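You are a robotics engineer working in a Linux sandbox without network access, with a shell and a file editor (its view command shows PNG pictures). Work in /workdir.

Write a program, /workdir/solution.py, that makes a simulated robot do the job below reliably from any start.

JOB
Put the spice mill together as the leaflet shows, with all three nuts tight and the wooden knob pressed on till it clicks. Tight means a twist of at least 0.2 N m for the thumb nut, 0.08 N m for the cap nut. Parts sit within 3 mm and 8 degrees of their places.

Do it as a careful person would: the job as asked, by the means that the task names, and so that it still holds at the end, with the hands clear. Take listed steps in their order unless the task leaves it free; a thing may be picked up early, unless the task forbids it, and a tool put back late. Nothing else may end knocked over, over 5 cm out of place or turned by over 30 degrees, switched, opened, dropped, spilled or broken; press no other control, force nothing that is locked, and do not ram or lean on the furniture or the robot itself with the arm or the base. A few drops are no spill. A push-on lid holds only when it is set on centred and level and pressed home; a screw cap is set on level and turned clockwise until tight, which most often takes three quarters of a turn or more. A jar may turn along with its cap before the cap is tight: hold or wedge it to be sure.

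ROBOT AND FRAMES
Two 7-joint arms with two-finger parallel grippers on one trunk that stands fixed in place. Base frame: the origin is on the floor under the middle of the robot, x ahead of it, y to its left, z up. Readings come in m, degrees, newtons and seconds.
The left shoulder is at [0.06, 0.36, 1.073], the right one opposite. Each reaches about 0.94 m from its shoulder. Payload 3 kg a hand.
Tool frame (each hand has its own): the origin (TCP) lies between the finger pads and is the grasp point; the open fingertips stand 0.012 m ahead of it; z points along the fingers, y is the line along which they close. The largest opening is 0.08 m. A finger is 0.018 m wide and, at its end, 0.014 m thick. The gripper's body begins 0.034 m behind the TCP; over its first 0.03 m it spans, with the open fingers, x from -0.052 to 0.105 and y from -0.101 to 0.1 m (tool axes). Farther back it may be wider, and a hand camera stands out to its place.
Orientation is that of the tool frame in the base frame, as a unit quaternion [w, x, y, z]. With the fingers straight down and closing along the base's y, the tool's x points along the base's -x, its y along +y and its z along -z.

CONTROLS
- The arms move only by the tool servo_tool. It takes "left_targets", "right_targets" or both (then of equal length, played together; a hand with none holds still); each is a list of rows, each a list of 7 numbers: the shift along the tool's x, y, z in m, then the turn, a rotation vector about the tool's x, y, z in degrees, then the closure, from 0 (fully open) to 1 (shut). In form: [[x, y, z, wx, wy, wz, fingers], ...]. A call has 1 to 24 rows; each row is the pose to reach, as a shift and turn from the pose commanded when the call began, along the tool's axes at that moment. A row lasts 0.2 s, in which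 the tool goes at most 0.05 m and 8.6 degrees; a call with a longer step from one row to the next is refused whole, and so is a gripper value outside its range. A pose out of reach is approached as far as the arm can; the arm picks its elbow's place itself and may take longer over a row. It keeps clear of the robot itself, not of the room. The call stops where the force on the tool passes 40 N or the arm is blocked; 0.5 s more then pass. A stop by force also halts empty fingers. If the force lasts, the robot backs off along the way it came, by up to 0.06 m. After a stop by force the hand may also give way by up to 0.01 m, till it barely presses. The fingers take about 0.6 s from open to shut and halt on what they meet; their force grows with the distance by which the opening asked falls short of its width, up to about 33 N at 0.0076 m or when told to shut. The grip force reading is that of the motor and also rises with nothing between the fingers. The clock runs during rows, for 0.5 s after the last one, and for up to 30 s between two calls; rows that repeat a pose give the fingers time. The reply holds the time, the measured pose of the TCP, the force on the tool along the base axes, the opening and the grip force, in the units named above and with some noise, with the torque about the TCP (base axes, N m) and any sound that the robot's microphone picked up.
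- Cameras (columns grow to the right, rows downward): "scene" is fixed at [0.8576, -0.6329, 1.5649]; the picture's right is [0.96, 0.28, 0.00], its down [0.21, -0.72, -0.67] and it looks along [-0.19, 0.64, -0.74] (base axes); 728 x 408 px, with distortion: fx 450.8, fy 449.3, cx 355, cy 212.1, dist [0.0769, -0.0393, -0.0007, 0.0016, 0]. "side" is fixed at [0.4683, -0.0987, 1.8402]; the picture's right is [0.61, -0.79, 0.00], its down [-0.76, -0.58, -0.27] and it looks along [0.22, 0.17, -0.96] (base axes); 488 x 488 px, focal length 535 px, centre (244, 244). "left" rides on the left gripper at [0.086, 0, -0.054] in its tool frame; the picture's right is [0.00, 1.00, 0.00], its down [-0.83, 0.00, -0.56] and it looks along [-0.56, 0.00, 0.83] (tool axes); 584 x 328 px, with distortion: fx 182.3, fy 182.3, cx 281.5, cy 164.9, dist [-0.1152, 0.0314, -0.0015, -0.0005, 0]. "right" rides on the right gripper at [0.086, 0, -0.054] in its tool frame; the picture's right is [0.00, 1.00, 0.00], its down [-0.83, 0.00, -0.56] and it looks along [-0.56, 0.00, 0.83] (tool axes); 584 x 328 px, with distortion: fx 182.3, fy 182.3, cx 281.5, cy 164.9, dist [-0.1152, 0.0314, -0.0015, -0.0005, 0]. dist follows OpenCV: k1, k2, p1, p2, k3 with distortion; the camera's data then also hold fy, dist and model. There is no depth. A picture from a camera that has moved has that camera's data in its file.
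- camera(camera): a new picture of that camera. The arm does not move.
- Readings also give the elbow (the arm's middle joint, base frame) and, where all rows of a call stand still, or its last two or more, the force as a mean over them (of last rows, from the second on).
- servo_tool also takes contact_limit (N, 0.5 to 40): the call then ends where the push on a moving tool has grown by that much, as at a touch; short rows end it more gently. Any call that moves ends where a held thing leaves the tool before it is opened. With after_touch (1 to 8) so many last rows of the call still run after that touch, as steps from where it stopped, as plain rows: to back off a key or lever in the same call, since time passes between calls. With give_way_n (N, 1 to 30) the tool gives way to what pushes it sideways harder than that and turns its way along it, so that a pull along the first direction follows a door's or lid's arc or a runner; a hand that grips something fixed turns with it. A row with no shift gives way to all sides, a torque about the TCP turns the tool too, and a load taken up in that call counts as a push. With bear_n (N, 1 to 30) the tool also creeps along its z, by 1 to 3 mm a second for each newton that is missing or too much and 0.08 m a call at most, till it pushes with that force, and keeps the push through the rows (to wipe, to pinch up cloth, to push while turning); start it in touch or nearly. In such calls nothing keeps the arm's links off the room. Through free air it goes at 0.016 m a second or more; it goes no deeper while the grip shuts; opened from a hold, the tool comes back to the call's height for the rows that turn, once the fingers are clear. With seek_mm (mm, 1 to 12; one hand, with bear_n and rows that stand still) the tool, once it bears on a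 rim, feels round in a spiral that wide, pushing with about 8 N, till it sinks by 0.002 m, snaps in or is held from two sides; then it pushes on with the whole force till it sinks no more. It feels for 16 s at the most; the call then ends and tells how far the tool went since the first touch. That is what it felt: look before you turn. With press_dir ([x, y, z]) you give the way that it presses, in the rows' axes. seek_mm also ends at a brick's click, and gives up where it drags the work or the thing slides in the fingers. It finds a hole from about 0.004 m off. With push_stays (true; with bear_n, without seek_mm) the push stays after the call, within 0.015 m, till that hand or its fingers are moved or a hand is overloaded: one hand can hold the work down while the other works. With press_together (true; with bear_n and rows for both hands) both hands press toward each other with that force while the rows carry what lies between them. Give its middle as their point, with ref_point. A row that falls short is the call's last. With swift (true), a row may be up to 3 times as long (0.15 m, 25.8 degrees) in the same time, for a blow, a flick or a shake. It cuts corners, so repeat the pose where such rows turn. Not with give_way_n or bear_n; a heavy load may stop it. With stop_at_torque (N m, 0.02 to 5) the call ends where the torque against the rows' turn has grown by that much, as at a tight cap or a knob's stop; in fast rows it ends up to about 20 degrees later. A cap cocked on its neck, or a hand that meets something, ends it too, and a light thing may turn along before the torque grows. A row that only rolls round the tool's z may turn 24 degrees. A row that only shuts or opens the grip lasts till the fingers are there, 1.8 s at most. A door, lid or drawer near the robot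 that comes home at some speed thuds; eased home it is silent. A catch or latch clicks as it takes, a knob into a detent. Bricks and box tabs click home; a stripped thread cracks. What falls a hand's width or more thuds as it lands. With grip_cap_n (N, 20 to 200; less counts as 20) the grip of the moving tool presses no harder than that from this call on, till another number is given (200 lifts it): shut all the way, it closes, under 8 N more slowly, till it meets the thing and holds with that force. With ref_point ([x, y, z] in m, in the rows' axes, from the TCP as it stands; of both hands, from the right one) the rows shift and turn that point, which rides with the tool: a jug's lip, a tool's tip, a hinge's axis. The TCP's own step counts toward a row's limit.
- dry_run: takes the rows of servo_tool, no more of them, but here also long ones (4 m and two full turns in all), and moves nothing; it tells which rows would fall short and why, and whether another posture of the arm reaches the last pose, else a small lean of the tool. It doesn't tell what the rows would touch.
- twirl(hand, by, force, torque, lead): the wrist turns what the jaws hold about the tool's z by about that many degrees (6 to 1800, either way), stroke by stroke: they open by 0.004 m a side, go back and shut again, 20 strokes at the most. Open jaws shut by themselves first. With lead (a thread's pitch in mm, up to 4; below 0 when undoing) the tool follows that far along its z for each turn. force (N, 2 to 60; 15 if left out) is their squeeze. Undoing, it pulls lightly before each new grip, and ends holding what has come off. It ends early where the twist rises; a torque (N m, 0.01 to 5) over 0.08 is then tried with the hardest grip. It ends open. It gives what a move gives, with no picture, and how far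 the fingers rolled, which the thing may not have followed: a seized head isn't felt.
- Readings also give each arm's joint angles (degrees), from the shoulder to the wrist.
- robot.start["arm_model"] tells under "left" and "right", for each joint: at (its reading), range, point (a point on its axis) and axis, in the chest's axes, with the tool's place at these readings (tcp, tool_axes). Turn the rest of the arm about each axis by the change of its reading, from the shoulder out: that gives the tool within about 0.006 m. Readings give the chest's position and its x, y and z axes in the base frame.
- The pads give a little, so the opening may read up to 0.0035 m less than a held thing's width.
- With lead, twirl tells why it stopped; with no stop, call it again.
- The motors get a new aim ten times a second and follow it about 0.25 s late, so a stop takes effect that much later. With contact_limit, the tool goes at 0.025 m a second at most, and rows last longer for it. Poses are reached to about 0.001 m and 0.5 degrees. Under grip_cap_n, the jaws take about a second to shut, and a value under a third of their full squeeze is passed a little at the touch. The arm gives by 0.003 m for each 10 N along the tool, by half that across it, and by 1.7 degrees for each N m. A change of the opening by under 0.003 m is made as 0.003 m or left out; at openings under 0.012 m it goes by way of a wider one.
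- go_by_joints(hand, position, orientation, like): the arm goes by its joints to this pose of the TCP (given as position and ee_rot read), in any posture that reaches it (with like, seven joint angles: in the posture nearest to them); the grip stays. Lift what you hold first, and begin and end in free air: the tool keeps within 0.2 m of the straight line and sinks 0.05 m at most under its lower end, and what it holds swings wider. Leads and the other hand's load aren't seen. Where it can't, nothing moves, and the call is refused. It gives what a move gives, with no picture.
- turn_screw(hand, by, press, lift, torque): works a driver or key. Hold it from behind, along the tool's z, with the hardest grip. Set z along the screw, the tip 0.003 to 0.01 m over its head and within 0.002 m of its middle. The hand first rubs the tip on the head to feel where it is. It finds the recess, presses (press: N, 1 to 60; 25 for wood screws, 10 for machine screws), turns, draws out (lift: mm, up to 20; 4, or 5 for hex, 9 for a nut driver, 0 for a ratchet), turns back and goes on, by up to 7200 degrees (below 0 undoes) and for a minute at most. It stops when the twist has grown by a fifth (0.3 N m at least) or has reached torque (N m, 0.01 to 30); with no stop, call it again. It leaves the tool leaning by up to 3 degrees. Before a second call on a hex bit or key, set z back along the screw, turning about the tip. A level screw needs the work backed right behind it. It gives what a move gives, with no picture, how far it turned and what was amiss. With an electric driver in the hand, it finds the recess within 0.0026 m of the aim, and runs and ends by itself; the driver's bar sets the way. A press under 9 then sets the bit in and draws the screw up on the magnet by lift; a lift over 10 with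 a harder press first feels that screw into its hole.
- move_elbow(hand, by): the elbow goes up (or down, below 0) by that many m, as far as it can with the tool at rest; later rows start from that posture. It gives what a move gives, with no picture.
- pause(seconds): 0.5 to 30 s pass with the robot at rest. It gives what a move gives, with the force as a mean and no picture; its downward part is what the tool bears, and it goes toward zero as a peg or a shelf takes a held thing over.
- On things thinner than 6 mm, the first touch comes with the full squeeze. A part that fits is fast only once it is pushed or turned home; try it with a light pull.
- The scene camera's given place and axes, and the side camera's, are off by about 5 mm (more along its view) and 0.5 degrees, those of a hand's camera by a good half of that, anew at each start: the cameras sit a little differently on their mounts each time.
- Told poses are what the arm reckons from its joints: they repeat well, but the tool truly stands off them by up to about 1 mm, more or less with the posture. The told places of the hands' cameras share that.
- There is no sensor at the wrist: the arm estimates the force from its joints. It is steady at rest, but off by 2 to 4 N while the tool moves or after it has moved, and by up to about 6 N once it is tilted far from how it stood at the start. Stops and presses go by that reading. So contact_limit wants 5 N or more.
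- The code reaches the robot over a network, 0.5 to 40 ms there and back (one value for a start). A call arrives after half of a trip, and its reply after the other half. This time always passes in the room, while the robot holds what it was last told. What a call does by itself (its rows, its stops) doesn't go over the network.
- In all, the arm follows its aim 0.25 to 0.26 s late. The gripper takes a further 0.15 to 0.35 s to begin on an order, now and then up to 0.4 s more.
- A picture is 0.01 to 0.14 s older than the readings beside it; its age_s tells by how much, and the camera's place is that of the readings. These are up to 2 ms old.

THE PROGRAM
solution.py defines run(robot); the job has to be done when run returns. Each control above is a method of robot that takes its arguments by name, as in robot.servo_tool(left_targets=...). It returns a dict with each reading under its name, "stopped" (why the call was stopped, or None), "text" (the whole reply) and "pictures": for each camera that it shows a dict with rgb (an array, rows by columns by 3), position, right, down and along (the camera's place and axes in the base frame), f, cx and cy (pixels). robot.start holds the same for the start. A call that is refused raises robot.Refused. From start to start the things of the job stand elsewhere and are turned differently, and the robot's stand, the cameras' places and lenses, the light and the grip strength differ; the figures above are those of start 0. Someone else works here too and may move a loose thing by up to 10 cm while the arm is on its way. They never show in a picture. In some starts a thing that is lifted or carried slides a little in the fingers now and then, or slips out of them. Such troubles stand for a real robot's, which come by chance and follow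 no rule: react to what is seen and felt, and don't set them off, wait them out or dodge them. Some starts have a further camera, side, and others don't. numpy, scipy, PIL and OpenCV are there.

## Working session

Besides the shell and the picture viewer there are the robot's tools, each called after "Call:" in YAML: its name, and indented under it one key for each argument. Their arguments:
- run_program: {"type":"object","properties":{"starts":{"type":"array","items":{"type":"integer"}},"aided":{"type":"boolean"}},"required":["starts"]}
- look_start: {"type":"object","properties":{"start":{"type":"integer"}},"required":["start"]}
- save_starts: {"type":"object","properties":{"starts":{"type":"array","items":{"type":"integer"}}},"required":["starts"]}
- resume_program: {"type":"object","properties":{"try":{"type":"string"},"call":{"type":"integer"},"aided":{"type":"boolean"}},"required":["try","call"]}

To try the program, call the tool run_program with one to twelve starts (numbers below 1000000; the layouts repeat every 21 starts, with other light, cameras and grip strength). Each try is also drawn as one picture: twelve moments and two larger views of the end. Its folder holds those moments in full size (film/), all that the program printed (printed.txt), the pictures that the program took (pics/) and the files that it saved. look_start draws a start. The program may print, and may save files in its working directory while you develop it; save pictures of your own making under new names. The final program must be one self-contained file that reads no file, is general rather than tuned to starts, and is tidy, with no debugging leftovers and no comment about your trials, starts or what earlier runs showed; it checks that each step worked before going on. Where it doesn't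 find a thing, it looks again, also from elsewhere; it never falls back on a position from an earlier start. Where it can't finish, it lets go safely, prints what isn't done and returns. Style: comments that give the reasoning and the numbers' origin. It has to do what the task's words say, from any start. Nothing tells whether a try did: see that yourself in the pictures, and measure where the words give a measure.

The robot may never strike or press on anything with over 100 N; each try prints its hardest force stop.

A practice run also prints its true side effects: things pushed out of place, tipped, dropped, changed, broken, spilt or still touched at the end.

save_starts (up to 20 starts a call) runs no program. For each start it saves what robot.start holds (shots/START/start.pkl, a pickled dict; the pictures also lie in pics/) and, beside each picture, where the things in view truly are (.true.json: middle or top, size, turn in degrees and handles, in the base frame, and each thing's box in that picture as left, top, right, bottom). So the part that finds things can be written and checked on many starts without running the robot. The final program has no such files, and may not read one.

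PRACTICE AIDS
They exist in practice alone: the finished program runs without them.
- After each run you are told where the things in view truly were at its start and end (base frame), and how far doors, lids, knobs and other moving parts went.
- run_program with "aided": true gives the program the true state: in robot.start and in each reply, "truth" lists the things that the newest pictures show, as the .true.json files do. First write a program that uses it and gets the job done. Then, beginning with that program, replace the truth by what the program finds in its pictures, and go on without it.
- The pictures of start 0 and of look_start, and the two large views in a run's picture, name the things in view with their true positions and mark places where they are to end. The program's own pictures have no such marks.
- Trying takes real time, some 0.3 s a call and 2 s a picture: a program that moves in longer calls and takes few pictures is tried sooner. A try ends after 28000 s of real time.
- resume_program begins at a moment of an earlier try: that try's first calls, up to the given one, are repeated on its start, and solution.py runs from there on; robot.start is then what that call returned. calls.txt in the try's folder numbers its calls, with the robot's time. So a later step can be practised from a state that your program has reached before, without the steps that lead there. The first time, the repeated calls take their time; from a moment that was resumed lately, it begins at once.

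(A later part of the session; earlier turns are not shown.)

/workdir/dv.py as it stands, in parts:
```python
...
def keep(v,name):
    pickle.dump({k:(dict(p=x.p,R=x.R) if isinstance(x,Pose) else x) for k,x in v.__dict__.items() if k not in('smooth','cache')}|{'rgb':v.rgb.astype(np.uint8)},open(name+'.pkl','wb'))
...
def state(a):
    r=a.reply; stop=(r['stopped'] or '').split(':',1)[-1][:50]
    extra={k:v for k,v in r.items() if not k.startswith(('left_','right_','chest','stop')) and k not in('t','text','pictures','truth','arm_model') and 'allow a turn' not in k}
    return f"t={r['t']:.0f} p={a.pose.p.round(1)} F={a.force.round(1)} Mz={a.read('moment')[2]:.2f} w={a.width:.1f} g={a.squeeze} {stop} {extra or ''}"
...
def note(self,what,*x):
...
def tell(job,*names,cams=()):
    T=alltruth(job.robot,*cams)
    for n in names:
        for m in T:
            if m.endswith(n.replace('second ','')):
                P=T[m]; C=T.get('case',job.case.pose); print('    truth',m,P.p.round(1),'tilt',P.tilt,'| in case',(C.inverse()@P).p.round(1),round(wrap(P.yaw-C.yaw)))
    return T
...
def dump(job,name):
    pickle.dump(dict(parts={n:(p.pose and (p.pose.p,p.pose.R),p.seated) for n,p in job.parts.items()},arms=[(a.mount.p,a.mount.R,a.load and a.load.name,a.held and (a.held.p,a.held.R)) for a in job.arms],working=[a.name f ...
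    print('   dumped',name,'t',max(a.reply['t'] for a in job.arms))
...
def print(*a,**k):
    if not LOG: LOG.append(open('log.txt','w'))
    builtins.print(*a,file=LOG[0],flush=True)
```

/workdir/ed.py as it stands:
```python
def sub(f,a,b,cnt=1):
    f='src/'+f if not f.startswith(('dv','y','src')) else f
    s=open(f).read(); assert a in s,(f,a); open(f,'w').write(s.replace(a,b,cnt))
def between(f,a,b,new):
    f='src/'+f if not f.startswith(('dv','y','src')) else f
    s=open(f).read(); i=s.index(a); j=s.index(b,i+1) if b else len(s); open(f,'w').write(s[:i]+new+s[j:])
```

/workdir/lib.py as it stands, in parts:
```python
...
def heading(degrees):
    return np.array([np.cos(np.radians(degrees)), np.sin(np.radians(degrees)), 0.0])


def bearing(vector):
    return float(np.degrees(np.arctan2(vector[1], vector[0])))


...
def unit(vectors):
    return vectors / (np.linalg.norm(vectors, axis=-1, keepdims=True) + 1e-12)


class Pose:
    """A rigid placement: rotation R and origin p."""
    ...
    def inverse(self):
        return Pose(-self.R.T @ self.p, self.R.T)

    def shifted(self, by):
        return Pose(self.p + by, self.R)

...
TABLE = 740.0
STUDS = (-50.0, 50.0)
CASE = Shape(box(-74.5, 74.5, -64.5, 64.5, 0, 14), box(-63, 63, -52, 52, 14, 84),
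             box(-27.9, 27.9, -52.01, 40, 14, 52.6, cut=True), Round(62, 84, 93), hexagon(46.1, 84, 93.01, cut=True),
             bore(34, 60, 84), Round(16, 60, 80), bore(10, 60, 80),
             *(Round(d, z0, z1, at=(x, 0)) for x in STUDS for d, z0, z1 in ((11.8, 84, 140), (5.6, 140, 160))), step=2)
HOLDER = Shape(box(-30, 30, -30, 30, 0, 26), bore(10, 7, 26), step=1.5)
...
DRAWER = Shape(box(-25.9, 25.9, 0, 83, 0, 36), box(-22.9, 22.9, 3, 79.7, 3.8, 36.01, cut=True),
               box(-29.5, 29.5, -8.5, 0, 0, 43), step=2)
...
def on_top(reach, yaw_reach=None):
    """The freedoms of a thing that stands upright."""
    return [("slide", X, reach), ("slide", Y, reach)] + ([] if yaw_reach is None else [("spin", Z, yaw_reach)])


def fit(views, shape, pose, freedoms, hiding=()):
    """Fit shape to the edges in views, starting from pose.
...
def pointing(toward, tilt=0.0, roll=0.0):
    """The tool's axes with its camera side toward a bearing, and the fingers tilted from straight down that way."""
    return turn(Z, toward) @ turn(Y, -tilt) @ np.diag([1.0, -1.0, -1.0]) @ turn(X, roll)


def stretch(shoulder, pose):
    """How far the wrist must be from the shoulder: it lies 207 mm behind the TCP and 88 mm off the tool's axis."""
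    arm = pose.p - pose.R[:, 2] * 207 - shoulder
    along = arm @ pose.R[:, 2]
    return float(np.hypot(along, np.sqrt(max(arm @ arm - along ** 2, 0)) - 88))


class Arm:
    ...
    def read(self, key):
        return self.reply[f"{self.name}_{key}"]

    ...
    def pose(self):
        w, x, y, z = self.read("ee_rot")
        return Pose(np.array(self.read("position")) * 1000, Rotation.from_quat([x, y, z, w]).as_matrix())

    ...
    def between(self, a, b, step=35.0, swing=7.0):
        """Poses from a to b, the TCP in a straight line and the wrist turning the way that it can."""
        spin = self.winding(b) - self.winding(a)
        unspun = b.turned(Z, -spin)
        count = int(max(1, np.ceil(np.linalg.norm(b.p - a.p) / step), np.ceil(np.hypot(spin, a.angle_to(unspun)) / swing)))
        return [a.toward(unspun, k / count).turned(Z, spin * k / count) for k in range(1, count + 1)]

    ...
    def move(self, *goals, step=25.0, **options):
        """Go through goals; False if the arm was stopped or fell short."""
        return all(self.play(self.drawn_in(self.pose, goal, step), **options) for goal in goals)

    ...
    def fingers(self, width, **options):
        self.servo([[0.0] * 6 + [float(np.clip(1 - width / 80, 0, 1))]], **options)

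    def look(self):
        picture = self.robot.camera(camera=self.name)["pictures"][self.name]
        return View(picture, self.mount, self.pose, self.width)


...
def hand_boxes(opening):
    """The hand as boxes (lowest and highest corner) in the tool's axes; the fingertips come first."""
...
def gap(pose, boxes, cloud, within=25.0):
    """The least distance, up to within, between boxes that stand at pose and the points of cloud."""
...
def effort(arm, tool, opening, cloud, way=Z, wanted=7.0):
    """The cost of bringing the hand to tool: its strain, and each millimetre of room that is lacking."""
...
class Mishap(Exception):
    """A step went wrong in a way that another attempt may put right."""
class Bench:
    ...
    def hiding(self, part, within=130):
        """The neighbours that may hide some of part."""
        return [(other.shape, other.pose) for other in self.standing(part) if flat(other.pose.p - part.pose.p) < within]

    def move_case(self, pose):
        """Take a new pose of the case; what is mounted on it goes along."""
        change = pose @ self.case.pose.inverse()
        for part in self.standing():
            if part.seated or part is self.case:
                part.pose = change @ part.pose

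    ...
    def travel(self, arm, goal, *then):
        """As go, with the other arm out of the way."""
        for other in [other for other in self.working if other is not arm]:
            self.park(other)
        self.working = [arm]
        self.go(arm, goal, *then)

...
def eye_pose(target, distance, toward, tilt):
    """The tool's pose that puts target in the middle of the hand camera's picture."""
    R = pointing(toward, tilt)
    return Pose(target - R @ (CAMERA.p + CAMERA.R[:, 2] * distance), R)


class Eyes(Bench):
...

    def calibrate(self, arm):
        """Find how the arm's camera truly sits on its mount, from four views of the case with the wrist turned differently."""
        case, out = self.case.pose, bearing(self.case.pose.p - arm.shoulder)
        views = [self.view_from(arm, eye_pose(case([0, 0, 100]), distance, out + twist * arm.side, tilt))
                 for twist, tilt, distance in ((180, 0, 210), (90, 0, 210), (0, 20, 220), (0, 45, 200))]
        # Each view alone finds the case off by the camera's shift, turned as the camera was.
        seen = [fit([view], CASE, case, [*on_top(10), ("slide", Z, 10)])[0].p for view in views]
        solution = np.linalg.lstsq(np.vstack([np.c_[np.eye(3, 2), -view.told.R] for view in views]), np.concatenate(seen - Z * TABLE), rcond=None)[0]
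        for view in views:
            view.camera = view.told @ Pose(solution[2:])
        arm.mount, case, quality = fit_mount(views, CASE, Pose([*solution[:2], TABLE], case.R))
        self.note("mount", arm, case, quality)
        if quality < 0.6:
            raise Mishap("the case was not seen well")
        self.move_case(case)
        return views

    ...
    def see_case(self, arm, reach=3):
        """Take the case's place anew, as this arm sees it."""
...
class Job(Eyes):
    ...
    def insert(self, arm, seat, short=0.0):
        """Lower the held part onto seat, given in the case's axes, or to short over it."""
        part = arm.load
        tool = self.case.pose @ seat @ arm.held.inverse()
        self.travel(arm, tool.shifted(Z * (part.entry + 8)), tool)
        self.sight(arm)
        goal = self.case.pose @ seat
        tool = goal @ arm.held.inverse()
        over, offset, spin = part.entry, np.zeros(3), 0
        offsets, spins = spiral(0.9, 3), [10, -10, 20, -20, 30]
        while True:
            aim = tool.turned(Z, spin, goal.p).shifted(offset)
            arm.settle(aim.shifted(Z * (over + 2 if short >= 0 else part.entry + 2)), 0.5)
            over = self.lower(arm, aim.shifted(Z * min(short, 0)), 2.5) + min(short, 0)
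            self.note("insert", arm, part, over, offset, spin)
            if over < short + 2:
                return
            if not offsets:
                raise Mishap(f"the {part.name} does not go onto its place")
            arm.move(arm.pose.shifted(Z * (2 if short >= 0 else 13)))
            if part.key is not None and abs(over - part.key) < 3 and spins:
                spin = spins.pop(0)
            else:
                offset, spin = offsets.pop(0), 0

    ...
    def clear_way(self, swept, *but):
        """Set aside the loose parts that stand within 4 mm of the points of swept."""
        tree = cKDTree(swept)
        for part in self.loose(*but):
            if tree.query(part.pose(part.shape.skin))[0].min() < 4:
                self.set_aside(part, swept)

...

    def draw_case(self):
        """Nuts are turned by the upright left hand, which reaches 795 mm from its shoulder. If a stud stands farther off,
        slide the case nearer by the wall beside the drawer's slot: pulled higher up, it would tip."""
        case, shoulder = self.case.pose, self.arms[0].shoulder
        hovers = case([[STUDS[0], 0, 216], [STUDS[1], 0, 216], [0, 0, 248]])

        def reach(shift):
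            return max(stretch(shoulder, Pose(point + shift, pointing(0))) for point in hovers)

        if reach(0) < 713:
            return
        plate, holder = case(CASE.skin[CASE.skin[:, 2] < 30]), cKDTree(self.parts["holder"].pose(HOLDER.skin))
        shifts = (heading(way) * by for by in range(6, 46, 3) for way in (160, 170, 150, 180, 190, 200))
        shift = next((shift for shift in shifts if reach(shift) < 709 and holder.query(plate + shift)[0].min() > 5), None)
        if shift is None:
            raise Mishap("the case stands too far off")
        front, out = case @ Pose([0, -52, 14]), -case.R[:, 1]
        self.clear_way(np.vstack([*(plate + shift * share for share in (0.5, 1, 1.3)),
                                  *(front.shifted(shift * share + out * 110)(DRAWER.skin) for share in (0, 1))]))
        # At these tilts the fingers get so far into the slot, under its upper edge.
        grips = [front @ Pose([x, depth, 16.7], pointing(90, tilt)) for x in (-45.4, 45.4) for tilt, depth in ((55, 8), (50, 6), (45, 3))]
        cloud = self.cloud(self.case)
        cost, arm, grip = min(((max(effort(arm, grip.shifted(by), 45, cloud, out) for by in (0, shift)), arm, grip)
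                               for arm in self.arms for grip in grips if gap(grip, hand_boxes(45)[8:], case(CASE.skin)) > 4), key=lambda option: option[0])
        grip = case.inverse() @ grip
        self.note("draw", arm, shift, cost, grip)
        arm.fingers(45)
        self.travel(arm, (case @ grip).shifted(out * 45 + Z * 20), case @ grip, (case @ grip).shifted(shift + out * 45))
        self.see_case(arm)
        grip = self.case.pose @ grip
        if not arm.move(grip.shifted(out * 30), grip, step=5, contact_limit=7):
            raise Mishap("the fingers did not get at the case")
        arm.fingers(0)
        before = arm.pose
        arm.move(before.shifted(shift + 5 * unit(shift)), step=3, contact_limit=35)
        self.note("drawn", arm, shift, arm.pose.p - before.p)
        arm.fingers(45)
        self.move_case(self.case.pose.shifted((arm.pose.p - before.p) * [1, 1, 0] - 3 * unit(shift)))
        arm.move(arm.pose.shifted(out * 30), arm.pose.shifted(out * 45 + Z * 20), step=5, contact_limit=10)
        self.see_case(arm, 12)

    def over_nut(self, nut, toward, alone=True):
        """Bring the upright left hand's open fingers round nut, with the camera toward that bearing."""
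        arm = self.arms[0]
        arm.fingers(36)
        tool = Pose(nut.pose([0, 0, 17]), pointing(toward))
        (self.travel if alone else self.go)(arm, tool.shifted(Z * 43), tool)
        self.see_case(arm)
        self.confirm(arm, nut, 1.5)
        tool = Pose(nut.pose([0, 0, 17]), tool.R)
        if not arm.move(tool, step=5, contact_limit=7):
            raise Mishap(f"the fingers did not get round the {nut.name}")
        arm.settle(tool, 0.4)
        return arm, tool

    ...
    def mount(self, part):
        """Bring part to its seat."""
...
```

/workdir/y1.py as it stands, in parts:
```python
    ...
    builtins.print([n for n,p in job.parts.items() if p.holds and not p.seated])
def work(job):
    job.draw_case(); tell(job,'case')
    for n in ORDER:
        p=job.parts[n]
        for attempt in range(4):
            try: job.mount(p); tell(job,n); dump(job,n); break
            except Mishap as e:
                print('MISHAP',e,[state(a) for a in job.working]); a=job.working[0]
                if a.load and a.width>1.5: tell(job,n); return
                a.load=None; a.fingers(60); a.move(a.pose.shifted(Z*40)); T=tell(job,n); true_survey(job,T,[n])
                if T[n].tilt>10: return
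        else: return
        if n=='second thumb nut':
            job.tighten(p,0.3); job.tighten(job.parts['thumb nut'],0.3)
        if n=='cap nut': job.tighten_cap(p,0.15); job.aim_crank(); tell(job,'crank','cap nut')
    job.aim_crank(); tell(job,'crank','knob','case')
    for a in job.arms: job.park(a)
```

View /workdir/tmp/o.png

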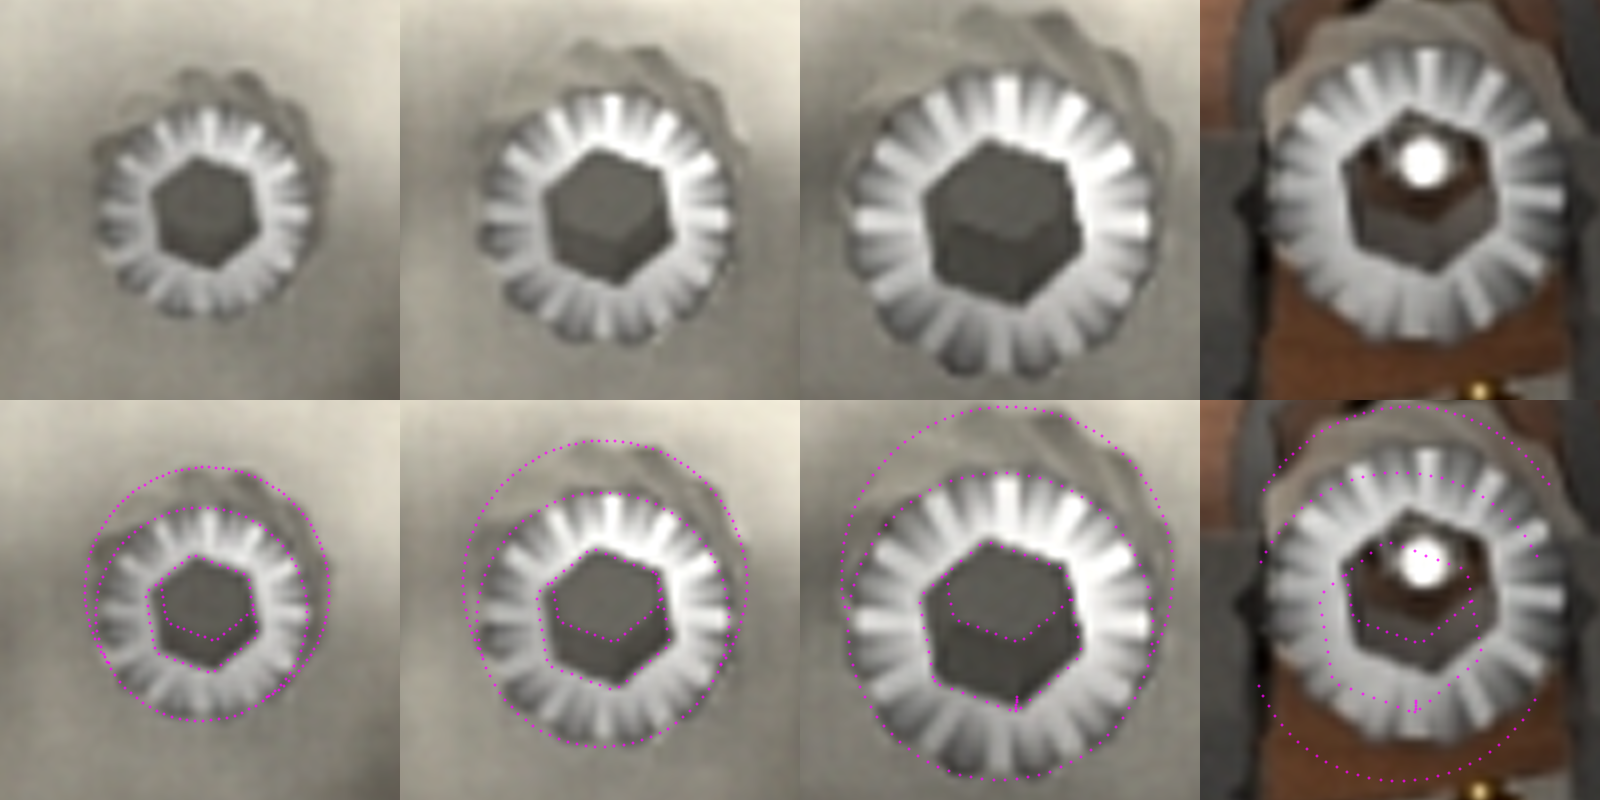

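```bash
cd /workdir; cat > tmp/e.py <<'E'
from ed import *
sub('i_job.py','''            if over < short + 2:
                return
''','''            if over < short + 2 or part.key is not None and over < part.key - 4:
                return
''')
between('i_job.py','    def draw_case(self):','    def over_nut(','''    def draw_case(self):
        """Nuts are turned by the upright left hand, which reaches 795 mm from its shoulder. If a stud stands farther off,
        slide the case nearer by the wall beside the drawer's slot: pulled higher up, it would tip."""
        case, shoulder = self.case.pose, self.arms[0].shoulder
        hovers = case([[STUDS[0], 0, 216], [STUDS[1], 0, 216], [0, 0, 248]])

        def reach(shift):
            return max(stretch(shoulder, Pose(point + shift, pointing(0))) for point in hovers)

        if reach(0) < 714:
            return
        plate, holder = case(CASE.skin[CASE.skin[:, 2] < 30]), cKDTree(self.parts["holder"].pose(HOLDER.skin))
        shifts = (heading(way) * by for by in range(6, 46, 3) for way in (160, 170, 150, 180, 190, 200))
        shift = next((shift for shift in shifts if reach(shift) < 709 and holder.query(plate + shift)[0].min() > 5), None)
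        if shift is None:
            raise Mishap("the case stands too far off")
        front, out = case @ Pose([0, -52, 14]), -case.R[:, 1]
        self.clear_way(np.vstack([*(plate + shift * share for share in (0.5, 1, 1.3)),
                                  *(front.shifted(shift * share + out * 110)(DRAWER.skin) for share in (0, 1))]))
        # At these tilts the fingers get so far into the slot, under its upper edge.
        grips = [front @ Pose([x, depth, 16.7], pointing(90, tilt)) for x in (-45.4, 45.4) for tilt, depth in ((55, 8), (50, 6), (45, 3))]
        cloud = self.cloud(self.case)
        cost, arm, grip = min(((max(effort(arm, grip.shifted(by), 56, cloud, out) for by in (0, shift)), arm, grip)
                               for arm in self.arms for grip in grips if gap(grip, hand_boxes(56)[8:], case(CASE.skin)) > 4), key=lambda option: option[0])
        grip = case.inverse() @ grip
        self.note("draw", arm, shift, cost, grip)
        arm.fingers(56)
        self.travel(arm, (case @ grip).shifted(out * 45 + Z * 20), case @ grip, (case @ grip).shifted(shift + out * 45))
        self.see_case(arm)
        grip = self.case.pose @ grip
        if not arm.move(grip.shifted(out * 30), grip, step=5, contact_limit=7):
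            raise Mishap("the fingers did not get at the case")
        arm.fingers(0)
        before = arm.pose
        arm.move(before.shifted(shift + 5 * unit(shift)), step=3, contact_limit=35)
        self.note("drawn", arm, shift, arm.pose.p - before.p)
        arm.fingers(56)
        self.note("opened", arm)
        self.move_case(self.case.pose.shifted((arm.pose.p - before.p) * [1, 1, 0] - 2 * unit(shift)))
        away = arm.pose.shifted(out * 30)
        for _ in range(3):
            if arm.move(away, step=5, contact_limit=10):
                break
            self.note("caught", arm)
        arm.move(away.shifted(out * 15 + Z * 20), step=5, contact_limit=10)
        self.overlook(arm, 60)
        self.see_case(arm, 12)

''')
sub('h_eyes.py','''    def calibrate(''','''    def overlook(self, arm, height):
        """Bring the camera to where it sees the mill at that height from 30 degrees off the vertical, clear of the fingers."""
        out = bearing(self.case.pose.p - arm.shoulder) + 10 * arm.side
        self.travel(arm, eye_pose(self.case.pose([0, 0, height]) - heading(out) * 70, 170, out, 45))

    def calibrate(''')
sub('y1.py','''            try: job.mount(p); tell(job,n); dump(job,n); break''','''            try: job.mount(p); look(job,p); tell(job,n); dump(job,n); break''')
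sub('y1.py','def work(job):','''def look(job,p):
    a=job.working[0]; job.overlook(a,max(p.pose.p[2]-TABLE,110)); v=a.look(); 
    case,cq=fit([v],CASE,job.case.pose,on_top(3,1),job.hiding(job.case,100)); P=case@job.case.pose.inverse()@p.pose
    Q,q=fit([v],p.shape,P,[("slide",Z,20)] if p.name!='drawer' else [("slide",case.R[:,1],10)],job.hiding(p))
    print('  inspect',p.name,(case.p-job.case.pose.p).round(1),round(cq,2),'off',(Q.p-P.p).round(1),round(q,2),state(a))
    v.meta=(p.name,P.p,P.R,case.p,case.R); keep(v,'ins_'+p.name)
def work(job):''')
sub('y1.py','job.draw_case(); tell','job.draw_case(); job.draw_case(); tell')
E
python tmp/e.py 2>&1 || (cp tmp/e.py ./e_.py; python e_.py); ./mk.sh; cat lib.py dv.py y1.py > solution.py; python -c "exec(open('solution.py').read())"; grep -c overlook solution.py
```

```text
3
```

Call:
run_program:
  starts: [10,12,1]
  aided: true

```text
start 10: the program ran to its end; ended at 1661 s after 859 calls; force stops 0; side effects: none; picture: runs/028_start10/film.png
truly, at the start (base frame, m): mill case middle [0.785, 0.053, 0.82], turned -77.0 degrees; spice drawer middle [0.68, 0.251, 0.761], turned -87.0 degrees; mill shaft middle [0.83, 0.245, 0.813], turned -105.0 degrees; cone burr middle [0.753, 0.379, 0.752], turned -83.0 degrees; ring burr middle [0.621, 0.374, 0.75], turned -68.0 degrees; brass hopper middle [0.856, 0.352, 0.761], turned -80.0 degrees; iron bridge middle [0.832, -0.15, 0.745], turned -91.0 degrees; bronze bush middle [0.703, -0.092, 0.75], turned -118.0 degrees; spacer ring middle [0.751, -0.121, 0.746], turned -106.0 degrees; crank arm middle [0.6, -0.024, 0.753], turned -91.0 degrees; thumb nut middle [0.775, -0.237, 0.748], turned -105.0 degrees; thumb nut middle [0.649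, -0.297, 0.748], turned -107.0 degrees; cap nut middle [0.72, -0.285, 0.751], turned -81.0 degrees; wooden knob middle [0.721, -0.178, 0.757], turned -96.0 degrees; shaft holder middle [0.83, 0.245, 0.753], turned -105.0 degrees
truly, at the end (base frame, m): mill case middle [0.762, 0.059, 0.82], turned -77.0 degrees; spice drawer middle [0.739, 0.053, 0.775], turned -77.0 degrees; cone burr middle [0.762, 0.06, 0.836], turned -16.0 degrees; brass hopper middle [0.761, 0.059, 0.858], turned -71.0 degrees; iron bridge middle [0.763, 0.059, 0.885], turned -77.0 degrees; bronze bush middle [0.762, 0.059, 0.89], turned -122.0 degrees; spacer ring middle [0.762, 0.06, 0.906], turned -97.0 degrees; crank arm middle [0.772, 0.019, 0.924], turned -77.0 degrees; thumb nut middle [0.751, 0.108, 0.897], turned -111.0 degrees; thumb nut middle [0.773, 0.01, 0.897], turned -89.0 degrees; cap nut middle [0.762, 0.06, 0.933], turned 75.0 degrees; wooden knob middle [0.782, -0.023, 0.937], turned -86.0 degrees; shaft holder middle [0.83, 0.244, 0.753], turned -105.0 degrees
[]

start 12: the program ran to its end; ended at 139 s after 124 calls; force stops 0; side effects: none; picture: runs/028_start12/film.png
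truly, at the start (base frame, m): mill case middle [0.758, 0.096, 0.82], turned -81.0 degrees; spice drawer middle [0.68, 0.249, 0.761], turned -93.0 degrees; mill shaft middle [0.807, 0.235, 0.813], turned -112.0 degrees; cone burr middle [0.754, 0.332, 0.752], turned -117.0 degrees; ring burr middle [0.688, 0.324, 0.75], turned -88.0 degrees; brass hopper middle [0.837, 0.358, 0.761], turned -87.0 degrees; iron bridge middle [0.829, -0.134, 0.745], turned -96.0 degrees; bronze bush middle [0.874, -0.036, 0.75], turned -125.0 degrees; spacer ring middle [0.707, -0.038, 0.746], turned -114.0 degrees; crank arm middle [0.613, -0.043, 0.753], turned -80.0 degrees; thumb nut middle [0.716, -0.226, 0.748], turned -71.0 degrees; thumb nut middle [0.798, -0.294, 0.748], turned -125.0 degrees; cap nut middle [0.782, -0.239, 0.751], turned -59.0 degrees; wooden knob middle [0.627, -0.163, 0.757], turned -73.0 degrees; shaft holder middle [0.807, 0.235, 0.753], turned -112.0 degrees
truly, at the end (base frame, m): mill case middle [0.758, 0.096, 0.82], turned -81.0 degrees; spice drawer middle [0.735, 0.091, 0.775], turned -81.0 degrees; mill shaft middle [0.758, 0.096, 0.866], turned -141.0 degrees; cone burr middle [0.745, 0.373, 0.753], turned 173.0 degrees; ring burr middle [0.688, 0.324, 0.75], turned -88.0 degrees; brass hopper middle [0.837, 0.358, 0.761], turned -87.0 degrees; iron bridge middle [0.829, -0.134, 0.745], turned -96.0 degrees; bronze bush middle [0.874, -0.036, 0.75], turned -125.0 degrees; spacer ring middle [0.707, -0.038, 0.746], turned -114.0 degrees; crank arm middle [0.613, -0.043, 0.753], turned -80.0 degrees; thumb nut middle [0.716, -0.226, 0.748], turned -71.0 degrees; thumb nut middle [0.798, -0.294, 0.748], turned -125.0 degrees; cap nut middle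 [0.782, -0.239, 0.751], turned -59.0 degrees; wooden knob middle [0.627, -0.163, 0.757], turned -73.0 degrees; shaft holder middle [0.807, 0.235, 0.753], turned -112.0 degrees; mill leaflet middle [1.018, 0.109, 0.873], turned -88.0 degrees
['cone', 'ring', 'hopper', 'bridge', 'bush', 'thumb nut', 'second thumb nut', 'spacer', 'crank', 'cap nut', 'knob']

start 1: the program ran to its end; ended at 1634 s after 864 calls; force stops 0; side effects: none; picture: runs/028_start1/film.png
truly, at the start (base frame, m): mill case middle [0.764, 0.073, 0.82], turned -93.0 degrees; spice drawer middle [0.676, 0.277, 0.761], turned -107.0 degrees; mill shaft middle [0.868, 0.247, 0.813], turned -111.0 degrees; cone burr middle [0.784, 0.292, 0.752], turned -77.0 degrees; ring burr middle [0.694, 0.388, 0.75], turned -95.0 degrees; brass hopper middle [0.914, 0.366, 0.761], turned -108.0 degrees; iron bridge middle [0.817, -0.124, 0.745], turned -89.0 degrees; bronze bush middle [0.714, -0.088, 0.75], turned -99.0 degrees; spacer ring middle [0.764, -0.091, 0.746], turned -94.0 degrees; crank arm middle [0.635, 0.02, 0.753], turned -79.0 degrees; thumb nut middle [0.72, -0.203, 0.748], turned -61.0 degrees; thumb nut middle [0.871, -0.332, 0.748], turned -69.0 degrees; cap nut middle [0.794, -0.272, 0.751], turned -79.0 degrees; wooden knob middle [0.783, -0.222, 0.757], turned -109.0 degrees
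truly, at the end (base frame, m): mill case middle [0.763, 0.073, 0.82], turned -93.0 degrees; spice drawer middle [0.74, 0.074, 0.775], turned -93.0 degrees; cone burr middle [0.764, 0.074, 0.836], turned -94.0 degrees; ring burr middle [0.763, 0.073, 0.834], turned -153.0 degrees; brass hopper middle [0.764, 0.072, 0.858], turned -81.0 degrees; iron bridge middle [0.763, 0.073, 0.885], turned -93.0 degrees; bronze bush middle [0.764, 0.074, 0.89], turned -108.0 degrees; spacer ring middle [0.764, 0.075, 0.906], turned -110.0 degrees; crank arm middle [0.76, 0.033, 0.924], turned -95.0 degrees; thumb nut middle [0.766, 0.123, 0.897], turned -92.0 degrees; thumb nut middle [0.761, 0.023, 0.897], turned -90.0 degrees; cap nut middle [0.764, 0.075, 0.933], turned -22.0 degrees; wooden knob middle [0.756, -0.011, 0.938], turned -96.0 degrees
[]
```

```bash
cd /workdir; for s in 10 1; do echo == $s; grep -E "inspect|caught|opened|drawn|MISHAP" runs/028_start$s/log.txt | cut -c1-110; done; echo; tail -22 runs/028_start12/log.txt | cut -c1-220
```

```text
== 10
  drawn t=82 p=[708.5  93.4 770.5] F=[13.3 -3.5  2.1] Mz=-0.33 w=35.5 g=43.9   [-25.37   9.23   0.  ] [-22.4  
  opened t=84 p=[708.5  93.4 770.6] F=[1.2 2.6 2. ] Mz=-0.22 w=56.6 g=0.0  
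  inspect drawer [ 0.6 -0.7  0. ] 0.89 off [8.4 1.8 0. ] 0.79 t=131 p=[647.2  16.  919.2] F=[0.  2.2 0.4] Mz=-
  inspect shaft [0.1 0.7 0. ] 0.94 off [0. 0. 0.] 0.8 t=166 p=[641.1  86.8 917.2] F=[-0.8  0.7  0.7] Mz=-0.15 
  inspect cone [0.4 1.3 0. ] 0.93 off [0.  0.  0.6] 0.76 t=202 p=[641.   85.8 917.8] F=[-1.4  0.7  0.6] Mz=-0.
  inspect ring [0.1 1.3 0. ] 0.94 off [0. 0. 0.] 0.9 t=240 p=[641.2  86.7 917.9] F=[-1.7  1.2  1.6] Mz=-0.18 w
  inspect hopper [0.5 1.4 0. ] 0.87 off [0.  0.  0.1] 0.94 t=278 p=[640.9  87.8 917.9] F=[-0.7  1.3  0.7] Mz=-
  inspect bridge [ 1.  -0.7  0. ] 0.9 off [0.  0.  1.3] 0.97 t=323 p=[646.4  14.2 947.9] F=[0.7 1.4 2.4] Mz=-0
  inspect bush [-0.3  0.4  0. ] 0.88 off [0.  0.  2.4] 0.97 t=353 p=[646.   17.  948.7] F=[1.2 0.6 0.8] Mz=-0.
  inspect thumb nut [-0.1 -1.3  0. ] 0.9 off [0.  0.  0.5] 0.99 t=382 p=[647.8  15.1 964.2] F=[ 1.  -0.8  0.3]
  inspect second thumb nut [ 0.1 -0.3  0. ] 0.86 off [0.  0.  0.4] 0.95 t=409 p=[646.3  14.9 963.4] F=[ 0.3 -0
  inspect spacer [-0.3 -0.3  0. ] 0.89 off [0. 0. 2.] 0.92 t=892 p=[646.9  14.9 967.2] F=[-0.5  0.9  0.5] Mz=-
  inspect crank [-1.   0.9  0. ] 0.93 off [ 0.  0. -4.] 0.47 t=928 p=[641.3  87.1 980.4] F=[-2.3  0.8  0.8] Mz
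  inspect cap nut [ 0.3 -0.7  0. ] 0.91 off [0.  0.  2.3] 0.87 t=963 p=[646.1  15.5 996.7] F=[1.5 1.5 0.8] Mz=
  inspect knob [-0.5  0.2  0. ] 0.91 off [0.  0.  3.6] 0.83 t=1647 p=[647.6  14.4 985.6] F=[-0.6 -0.1  0.6] Mz
== 1
  inspect drawer [-0.8  0.1  0. ] 0.86 off [-9.6  0.5  0. ] 0.44 t=109 p=[643.2  98.1 918.3] F=[ 1.4 -0.7 -0.3
  inspect shaft [0.3 0.3 0. ] 0.87 off [ 0.   0.  -0.3] 0.78 t=139 p=[642.6  98.7 918.2] F=[ 0.5 -0.8 -0.2] Mz
  inspect cone [0.2 0.2 0. ] 0.87 off [ 0.   0.  -0.3] 0.79 t=172 p=[641.6  99.1 917.8] F=[-0.1 -0.7  0.1] Mz=
  inspect ring [0.4 0.6 0. ] 0.85 off [ 0.   0.  -0.1] 0.92 t=228 p=[642.4  99.2 917.9] F=[ 2.8 -2.  -1.7] Mz=
  inspect hopper [0.8 0.1 0. ] 0.77 off [0.  0.  1.4] 0.78 t=266 p=[640.6  98.6 918.2] F=[ 3.1 -2.  -0.6] Mz=0
  inspect bridge [ 0.3 -0.8  0. ] 0.93 off [ 0.   0.  -0.6] 0.9 t=308 p=[648.9  30.2 948. ] F=[-0.4 -0.1  1. ]
  inspect bush [-0.2 -0.4  0. ] 0.92 off [ 0.   0.  -0.6] 0.96 t=356 p=[650.3  28.8 949.5] F=[-0.2 -0.1 -0.2] 
  inspect thumb nut [ 0.9 -0.9  0. ] 0.94 off [0.  0.  0.6] 0.94 t=388 p=[648.8  30.  964.4] F=[-1.8  0.4 -1.6
  inspect second thumb nut [ 0.6 -1.   0. ] 0.94 off [0. 0. 1.] 0.92 t=421 p=[649.2  28.6 965.1] F=[-1.  -1.4 
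  inspect spacer [ 0.7 -0.4  0. ] 0.93 off [0. 0. 1.] 0.9 t=897 p=[648.6  28.3 966.5] F=[ 0.3 -1.1 -2.5] Mz=0.
  inspect crank [-0.2  0.1  0. ] 0.93 off [ 0.   0.  13.1] 0.34 t=927 p=[649.7  28.3 979.6] F=[ 2.8 -0.3 -0.6]
  inspect cap nut [ 0.1 -0.3  0. ] 0.94 off [0.  0.  2.8] 0.92 t=960 p=[649.6  29.1 995.3] F=[-2.8  0.5  0.3] 
  inspect knob [-0.4 -0.6  0. ] 0.94 off [0.  0.  4.1] 0.79 t=1620 p=[649.7  28.2 984.7] F=[ 1.6 -0.7  0.2] Mz

    truth drawer [707.3  86.6 754. ] tilt 0 | in case [  1.3 -51.5  14. ] 0
   dumped drawer t 78.2
plan shaft at [807. 235. 747.] yaw -112.0 lean 0.0: left cost 0.6 tilt 35 wind 28->1 goal [758.1  99.1 800.5] yaw -139.2 lean 0.0 t=78 J=[ 77  44 -67 128 -52 -30 -98]
  unwind t=80 p=[635.6 121.7 917.1] F=[-1.6  0.1 -0.8] Mz=-0.01 w=25.5 g=0.2   [76.7, 44.4, -66.9, 128.4, -52.0, -29.6, -97.3]
  unwound t=84 p=[ 757.5  243.  1069.7] F=[-0.9 -0.4 -1. ] Mz=0.07 w=25.5 g=0.0   [15.2, 17.0, -3.4, 104.7, -36.6, 35.9, -114.2]
  #15 confirm shaft moved [ 0.5 -1.3] 0.0 q 0.70
  #16 confirm shaft moved [-0.2  0.9] 0.0 q 0.69
  #17 confirm shaft moved [0.2 0.3] 0.0 q 0.68
  #18 sight shaft moved [-0.1  1.   0. ] 0.0 q 0.57 | case [ 0.  -5.1  0. ] -0.7 q 0.86 w=9.0
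  insert t=104 p=[758.   93.1 919.1] F=[-1.2  1.   1.9] Mz=-0.11 w=9.0 g=36.0  the force on the tool changed by as much as was a  shaft 19.2 [0. 0. 0.] 0
  insert t=110 p=[759.2  93.7 899.4] F=[-0.5  3.8 -0.2] Mz=-0.06 w=9.0 g=35.5  the force on the tool changed by as much as was a  shaft -0.5 [0.78 0.45 0.  ] 0
  inspect shaft [-0.6  2.2  0. ] 0.81 off [0.  0.  0.4] 0.36 t=118 p=[635.5 117.3 918.3] F=[-0.9 -0.8  1.1] Mz=0.16 w=15.1 g=0.1  
    truth shaft [758.  96. 800.] tilt 0 | in case [ 0.  0. 60.] -60
   dumped shaft t 117.8
plan cone at [754. 332. 740.] yaw -117.0 lean 0.0: left cost 5.9 tilt 42 wind -37->0 goal [758.1  94.  824. ] yaw -79.8 lean 0.0 t=118 J=[  26   22   -9  116 -127    4  -46]
  unwind t=120 p=[635.4 117.5 918.2] F=[-0.4 -0.6  1. ] Mz=0.06 w=40.0 g=0.1   [26.4, 21.8, -8.9, 116.1, -126.5, 3.6, -45.9]
  unwound t=125 p=[ 749.3  335.8 1069.9] F=[-0.3  0.   0.5] Mz=0.01 w=40.0 g=0.0   [-69.1, 42.0, 75.4, 113.8, -30.0, 22.4, -202.5]
  #24 confirm cone moved [ 0.1 -1.6] 1.6 q 0.75
  #25 confirm cone moved [1.  1.1] 0.0 q 0.73
  #26 confirm cone moved [-0.2  0.1] 0.0 q 0.71
MISHAP the left arm was held up on its way ['t=137 p=[749.9 335.9 914.8] F=[-0.5  1.9 -0.5] Mz=-0.14 w=0.0 g=27.9  the held thing left the tool; the commanded pose  ']
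    truth cone [745. 373. 731.] tilt 98 | in case [-275.6   30.5   -9. ] -106
```

```bash
cd /workdir; sed -n '/fenced/,$p' runs/028_start10/log.txt | cut -c1-260
```

```text
  fenced t=974 p=[781.4 -28.3 909.6] F=[2.5 0.5 1. ] Mz=0.23 w=26.2 g=0.1  
  case [-1.77 -0.85  0.  ] 0.15 0.92
  #115 confirm cap nut moved [1.5 0.4] 0.0 q 0.97
base [[0.209, -0.1], [0.21, -0.1], [0.207, -0.1]] ['left_mean force', 'left_moment', 'right_mean force', 'right_moment']
right [0.2, 0.196, 0.195, 0.195, 0.182, 0.226, 0.228, 0.23, 0.228, 0.217, 0.207, 0.204, 0.192, 0.188, 0.185, 0.247, 0.324, 0.322, 0.251, 0.254, 0.255, 0.26, 0.247]
left [0.01, -0.25, -0.21, -0.09, -0.13, -0.34, -0.23, 0.09, -0.11, -0.18, -0.17, 0.04, -0.17, -0.17, -0.12, -0.09, -0.03, -0.17, -0.26, -0.28, -0.14, -0.22, -0.16]
    truth cap nut [761.  59. 923.] tilt 0 | in case [ -0.2  -1.  183. ] -11
    truth crank [761.4  58.4 908. ] tilt 3 | in case [  0.5  -0.7 168. ] 3
    truth cone [761.  59. 824.] tilt 0 | in case [-0.2 -1.  84. ] -110
open (0.24546384323866471, -0.24)
right [0.228, 0.206, 0.207, 0.168, 0.169, 0.16, 0.258, 0.226, 0.241, 0.253, 0.259, 0.276, 0.278, 0.262, 0.251, 0.24, 0.276, 0.27, 0.274, 0.271, 0.273, 0.282, 0.258]
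left [-0.12, 0.04, -0.21, -0.25, -0.14, -0.16, -0.19, -0.03, -0.04, -0.08, -0.25, -0.12, -0.17, -0.29, -0.12, -0.24, -0.05, -0.05, -0.25, -0.17, -0.25, -0.24, -0.19]
    truth cap nut [763.  59. 922.] tilt 1 | in case [  0.2   1.  182. ] -102
    truth crank [762.7  59.4 911. ] tilt 1 | in case [ -0.2   0.8 171. ] -3
    truth cone [762.  59. 824.] tilt 1 | in case [ 0.  0. 84.] 162
open (0.27901439018056584, -0.15)
right [0.274, 0.209, 0.202, 0.21, 0.158, 0.191, 0.296, 0.317, 0.291, 0.293, 0.296, 0.296, 0.294, 0.292, 0.292, 0.309, 0.25, 0.232, 0.197, 0.167, 0.288, 0.285, 0.338]
left [-0.14, -0.09, -0.22, -0.25, 0.03, -0.13, -0.16, -0.03, -0.19, -0.21, -0.29, 0.05, -0.14, -0.1, 0.02, -0.1, 0.0, -0.27, -0.01, 0.0, -0.07, -0.35, -0.25]
    truth cap nut [762.  59. 922.] tilt 0 | in case [  0.   0. 182.] 170
    truth crank [762.1  58.6 911. ] tilt 1 | in case [  0.4   0.  171. ] 2
    truth cone [762.  59. 824.] tilt 0 | in case [ 0.  0. 84.] 78
open (0.2745201300707924, -0.21)
0.08 14 t=1464 p=[761.8  60.7 933.2] F=[-1.2 -0.7 -0. ] Mz=-0.21 w=41.0 g=0.0 the twist at the wrist rose to the torque asked fo {'fingers rolled': 32.0, 'strokes': 2} the twist at the wrist rose to the torque asked for
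0.09 13 t=1478 p=[762.6  59.7 940.3] F=[-0.5  0.2 -0.8] Mz=-0.26 w=41.0 g=0.0 the twist at the wrist rose to the torque asked fo {'fingers rolled': 2.0, 'strokes': 2} the twist at the wrist rose to the torque asked for
0.1 13 t=1492 p=[763.   59.9 939.3] F=[-1.1  0.6  1. ] Mz=-0.01 w=41.0 g=0.0 the twist at the wrist rose to the torque asked fo {'fingers rolled': 2.0, 'strokes': 2} the twist at the wrist rose to the torque asked for
0.11 13 t=1507 p=[763.2  59.8 939.5] F=[ 0.5  0.6 -0.2] Mz=-0.19 w=41.3 g=0.1 the twist at the wrist rose to the torque asked fo {'fingers rolled': 12.0, 'strokes': 2} the twist at the wrist rose to the torque asked for
0.12 13 t=1521 p=[762.3  59.9 940. ] F=[0.1 0.5 0.3] Mz=-0.20 w=41.3 g=0.1 the twist at the wrist rose to the torque asked fo {'fingers rolled': 19.0, 'strokes': 2} the twist at the wrist rose to the torque asked for
0.13 14 t=1537 p=[762.4  59.5 940.2] F=[ 1.6 -0.2 -1.5] Mz=-0.14 w=41.3 g=0.0 the twist at the wrist rose to the torque asked fo {'fingers rolled': 19.0, 'strokes': 2} the twist at the wrist rose to the torque asked for
  case [ 0.34 -0.05  0.  ] 0.1 0.97
  #117 confirm crank moved [0. 0.] 1.2 q 0.79
    truth crank [763.6  56.9 910. ] tilt 1 | in case [  2.4   1.  170. ] 0
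    truth cap nut [763.  57. 922.] tilt 1 | in case [  2.2   0.5 182. ] 124
plan knob at [ 721. -178.  740.] yaw -96.0 lean 0.0: right cost 0.0 tilt 35 wind 4->14 goal [782.4 -23.8 922. ] yaw -85.6 lean 0.1 t=1547 J=[   8    0  -15  115    0   64 -104]
  #119 confirm knob moved [0.7 0.7] 0.0 q 0.89
  #120 confirm knob moved [0.1 0.2] 0.0 q 0.80
  #121 confirm knob moved [ 0.1 -0.3] 0.0 q 0.74
  #122 sight knob moved [-1.   0.1  0. ] 0.0 q 0.66 | case [1.7 0.6 0. ] -0.4 q 0.90 w=24.6
  insert t=1580 p=[785.5 -24.4 963. ] F=[1.  0.  3.8] Mz=-0.18 w=24.6 g=43.7  the force on the tool changed by as much as was a  knob 7.0 [0. 0. 0.] 0
  insert t=1584 p=[786.4 -23.3 960. ] F=[ 0.3 -0.6  2.1] Mz=0.03 w=24.6 g=44.2  the force on the tool changed by as much as was a  knob 4.0 [0.78 0.45 0.  ] 0
  insert t=1590 p=[784.6 -22.7 959.9] F=[-0.1  1.   1.5] Mz=-0.09 w=24.6 g=44.0  the force on the tool changed by as much as was a  knob 3.9 [0.  0.9 0. ] 0
  insert t=1595 p=[783.9 -23.9 959.7] F=[-0.6 -1.   3.3] Mz=-0.03 w=24.6 g=43.7  the force on the tool changed by as much as was a  knob 3.7 [-0.78  0.45  0.  ] 0
  insert t=1600 p=[784.1 -24.2 950.4] F=[ 0.5 -0.3  4. ] Mz=-0.01 w=24.6 g=44.0   knob -5.6 [-0.78 -0.45  0.  ] 0
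    truth knob [783. -24. 918.] tilt 0 | in case [ 85.6   1.8 178. ] -9
    truth crank [762.8  58.8 905. ] tilt 4 | in case [  0.4   0.8 165. ] 1
    truth cap nut [762.  59. 923.] tilt 0 | in case [  0.   0. 183.] 153
  press 1 None t=1602 p=[784.1 -24.3 950. ] F=[0.4 0.  4.5] Mz=-0.02 w=24.6 g=44.2  
  press 2 None t=1605 p=[784.  -24.3 948.8] F=[ 0.6 -0.1  5.6] Mz=0.02 w=24.6 g=42.9  
  press 3 None t=1607 p=[784.3 -24.5 948.1] F=[ 0.8 -1.3  6.8] Mz=0.00 w=24.6 g=44.3  
    truth knob [783. -24. 916.] tilt 1 | in case [ 85.6   1.8 176. ] -9
    truth crank [762.1  58.6 903. ] tilt 6 | in case [  0.4   0.  163. ] 2
    truth cap nut [762.  59. 924.] tilt 0 | in case [  0.   0. 184.] 154
    truth case [762.  59. 740.] tilt 0 | in case [0. 0. 0.] 0
  press 4 None t=1610 p=[784.1 -24.  947.2] F=[ 1.5 -1.6  8.4] Mz=-0.16 w=24.6 g=44.3  
  press 5 None t=1612 p=[783.9 -24.3 946.3] F=[ 1.  -1.4 10.9] Mz=-0.12 w=24.6 g=43.9  
  press 6 None t=1614 p=[785.  -24.3 945.7] F=[-0.1 -1.2 12.7] Mz=-0.11 w=24.6 g=43.9  
    truth knob [784. -24. 913.] tilt 3 | in case [ 85.8   2.8 173. ] -9
    truth crank [762.1  58.6 901. ] tilt 7 | in case [  0.4   0.  161. ] 2
    truth cap nut [762.  60. 925.] tilt 0 | in case [ -1.    0.2 185. ] 154
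    truth case [762.  59. 740.] tilt 0 | in case [0. 0. 0.] 0
  press 7 None t=1617 p=[783.8 -24.9 945.2] F=[ 0.1 -2.6 14.7] Mz=-0.07 w=24.6 g=43.6  
  press 8 None t=1620 p=[784.2 -24.7 945. ] F=[ 0.  -4.2 19. ] Mz=-0.09 w=24.6 g=44.2  
  press 9 None t=1622 p=[784.7 -24.5 944.9] F=[-0.3 -4.8 23.1] Mz=-0.08 w=25.0 g=44.0  
    truth knob [784. -24. 912.] tilt 3 | in case [ 85.8   2.8 172. ] -9
    truth crank [762.8  59.8 901. ] tilt 8 | in case [ -0.5   1.  161. ] 1
    truth cap nut [762.  60. 925.] tilt 0 | in case [ -1.    0.2 185. ] 153
    truth case [762.  59. 740.] tilt 0 | in case [0. 0. 0.] 0
  press 10 None t=1626 p=[785.2 -24.2 944.1] F=[ 0.8 -5.  29.3] Mz=-0.11 w=25.0 g=44.4  
  press 11 None t=1629 p=[784.2 -24.4 938.4] F=[ 3.7 -4.2 29.6] Mz=-0.12 w=24.6 g=43.6  {'heard': 'snap'}
  press 12 None t=1631 p=[784.1 -24.4 938.4] F=[ 3.5 -4.4 28.8] Mz=-0.14 w=24.6 g=43.4  
    truth knob [784. -24. 911.] tilt 4 | in case [ 85.8   2.8 171. ] -9
    truth crank [762.8  59.8 901. ] tilt 8 | in case [ -0.5   1.  161. ] 1
    truth cap nut [762.  60. 925.] tilt 0 | in case [ -1.    0.2 185. ] 153
    truth case [762.  59. 740.] tilt 0 | in case [0. 0. 0.] 0
  press 13 None t=1633 p=[783.9 -24.4 938.2] F=[ 3.6 -4.6 29.2] Mz=-0.14 w=24.6 g=43.9  
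  press 14 None t=1636 p=[784.4 -24.5 937.8] F=[ 1.1 -5.4 29.5] Mz=-0.22 w=24.6 g=44.0  
  press 15 None t=1638 p=[784.5 -24.5 937.7] F=[ 1.5 -6.7 32.6] Mz=-0.12 w=24.6 g=43.8  
    truth knob [784. -24. 911.] tilt 5 | in case [ 85.8   2.8 171. ] -9
    truth crank [762.8  59.8 901. ] tilt 8 | in case [ -0.5   1.  161. ] 1
    truth cap nut [762.  60. 925.] tilt 0 | in case [ -1.    0.2 185. ] 153
    truth case [762.  59. 740.] tilt 0 | in case [0. 0. 0.] 0
    truth knob [782. -23. 920.] tilt 1 | in case [ 84.4   1.  180. ] -9
    truth crank [762.6  59.9 910. ] tilt 1 | in case [ -0.8   0.7 170. ] 0
    truth cap nut [762.  60. 922.] tilt 0 | in case [ -1.    0.2 182. ] 152
    truth case [762.  59. 740.] tilt 0 | in case [0. 0. 0.] 0
  inspect knob [-0.5  0.2  0. ] 0.91 off [0.  0.  3.6] 0.83 t=1647 p=[647.6  14.4 985.6] F=[-0.6 -0.1  0.6] Mz=-0.02 w=30.7 g=0.0  
    truth knob [782. -23. 920.] tilt 1 | in case [ 84.4   1.  180. ] -9
   dumped knob t 1647.3
  case [-1.55  0.18  0.  ] 0.42 0.97
  #129 confirm crank moved [0. 0.] -0.2 q 0.89
    truth crank [762.6  59.9 910. ] tilt 1 | in case [ -0.8   0.7 170. ] 0
    truth knob [782. -23. 920.] tilt 1 | in case [ 84.4   1.  180. ] -9
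    truth case [762.  59. 740.] tilt 0 | in case [0. 0. 0.] 0
```

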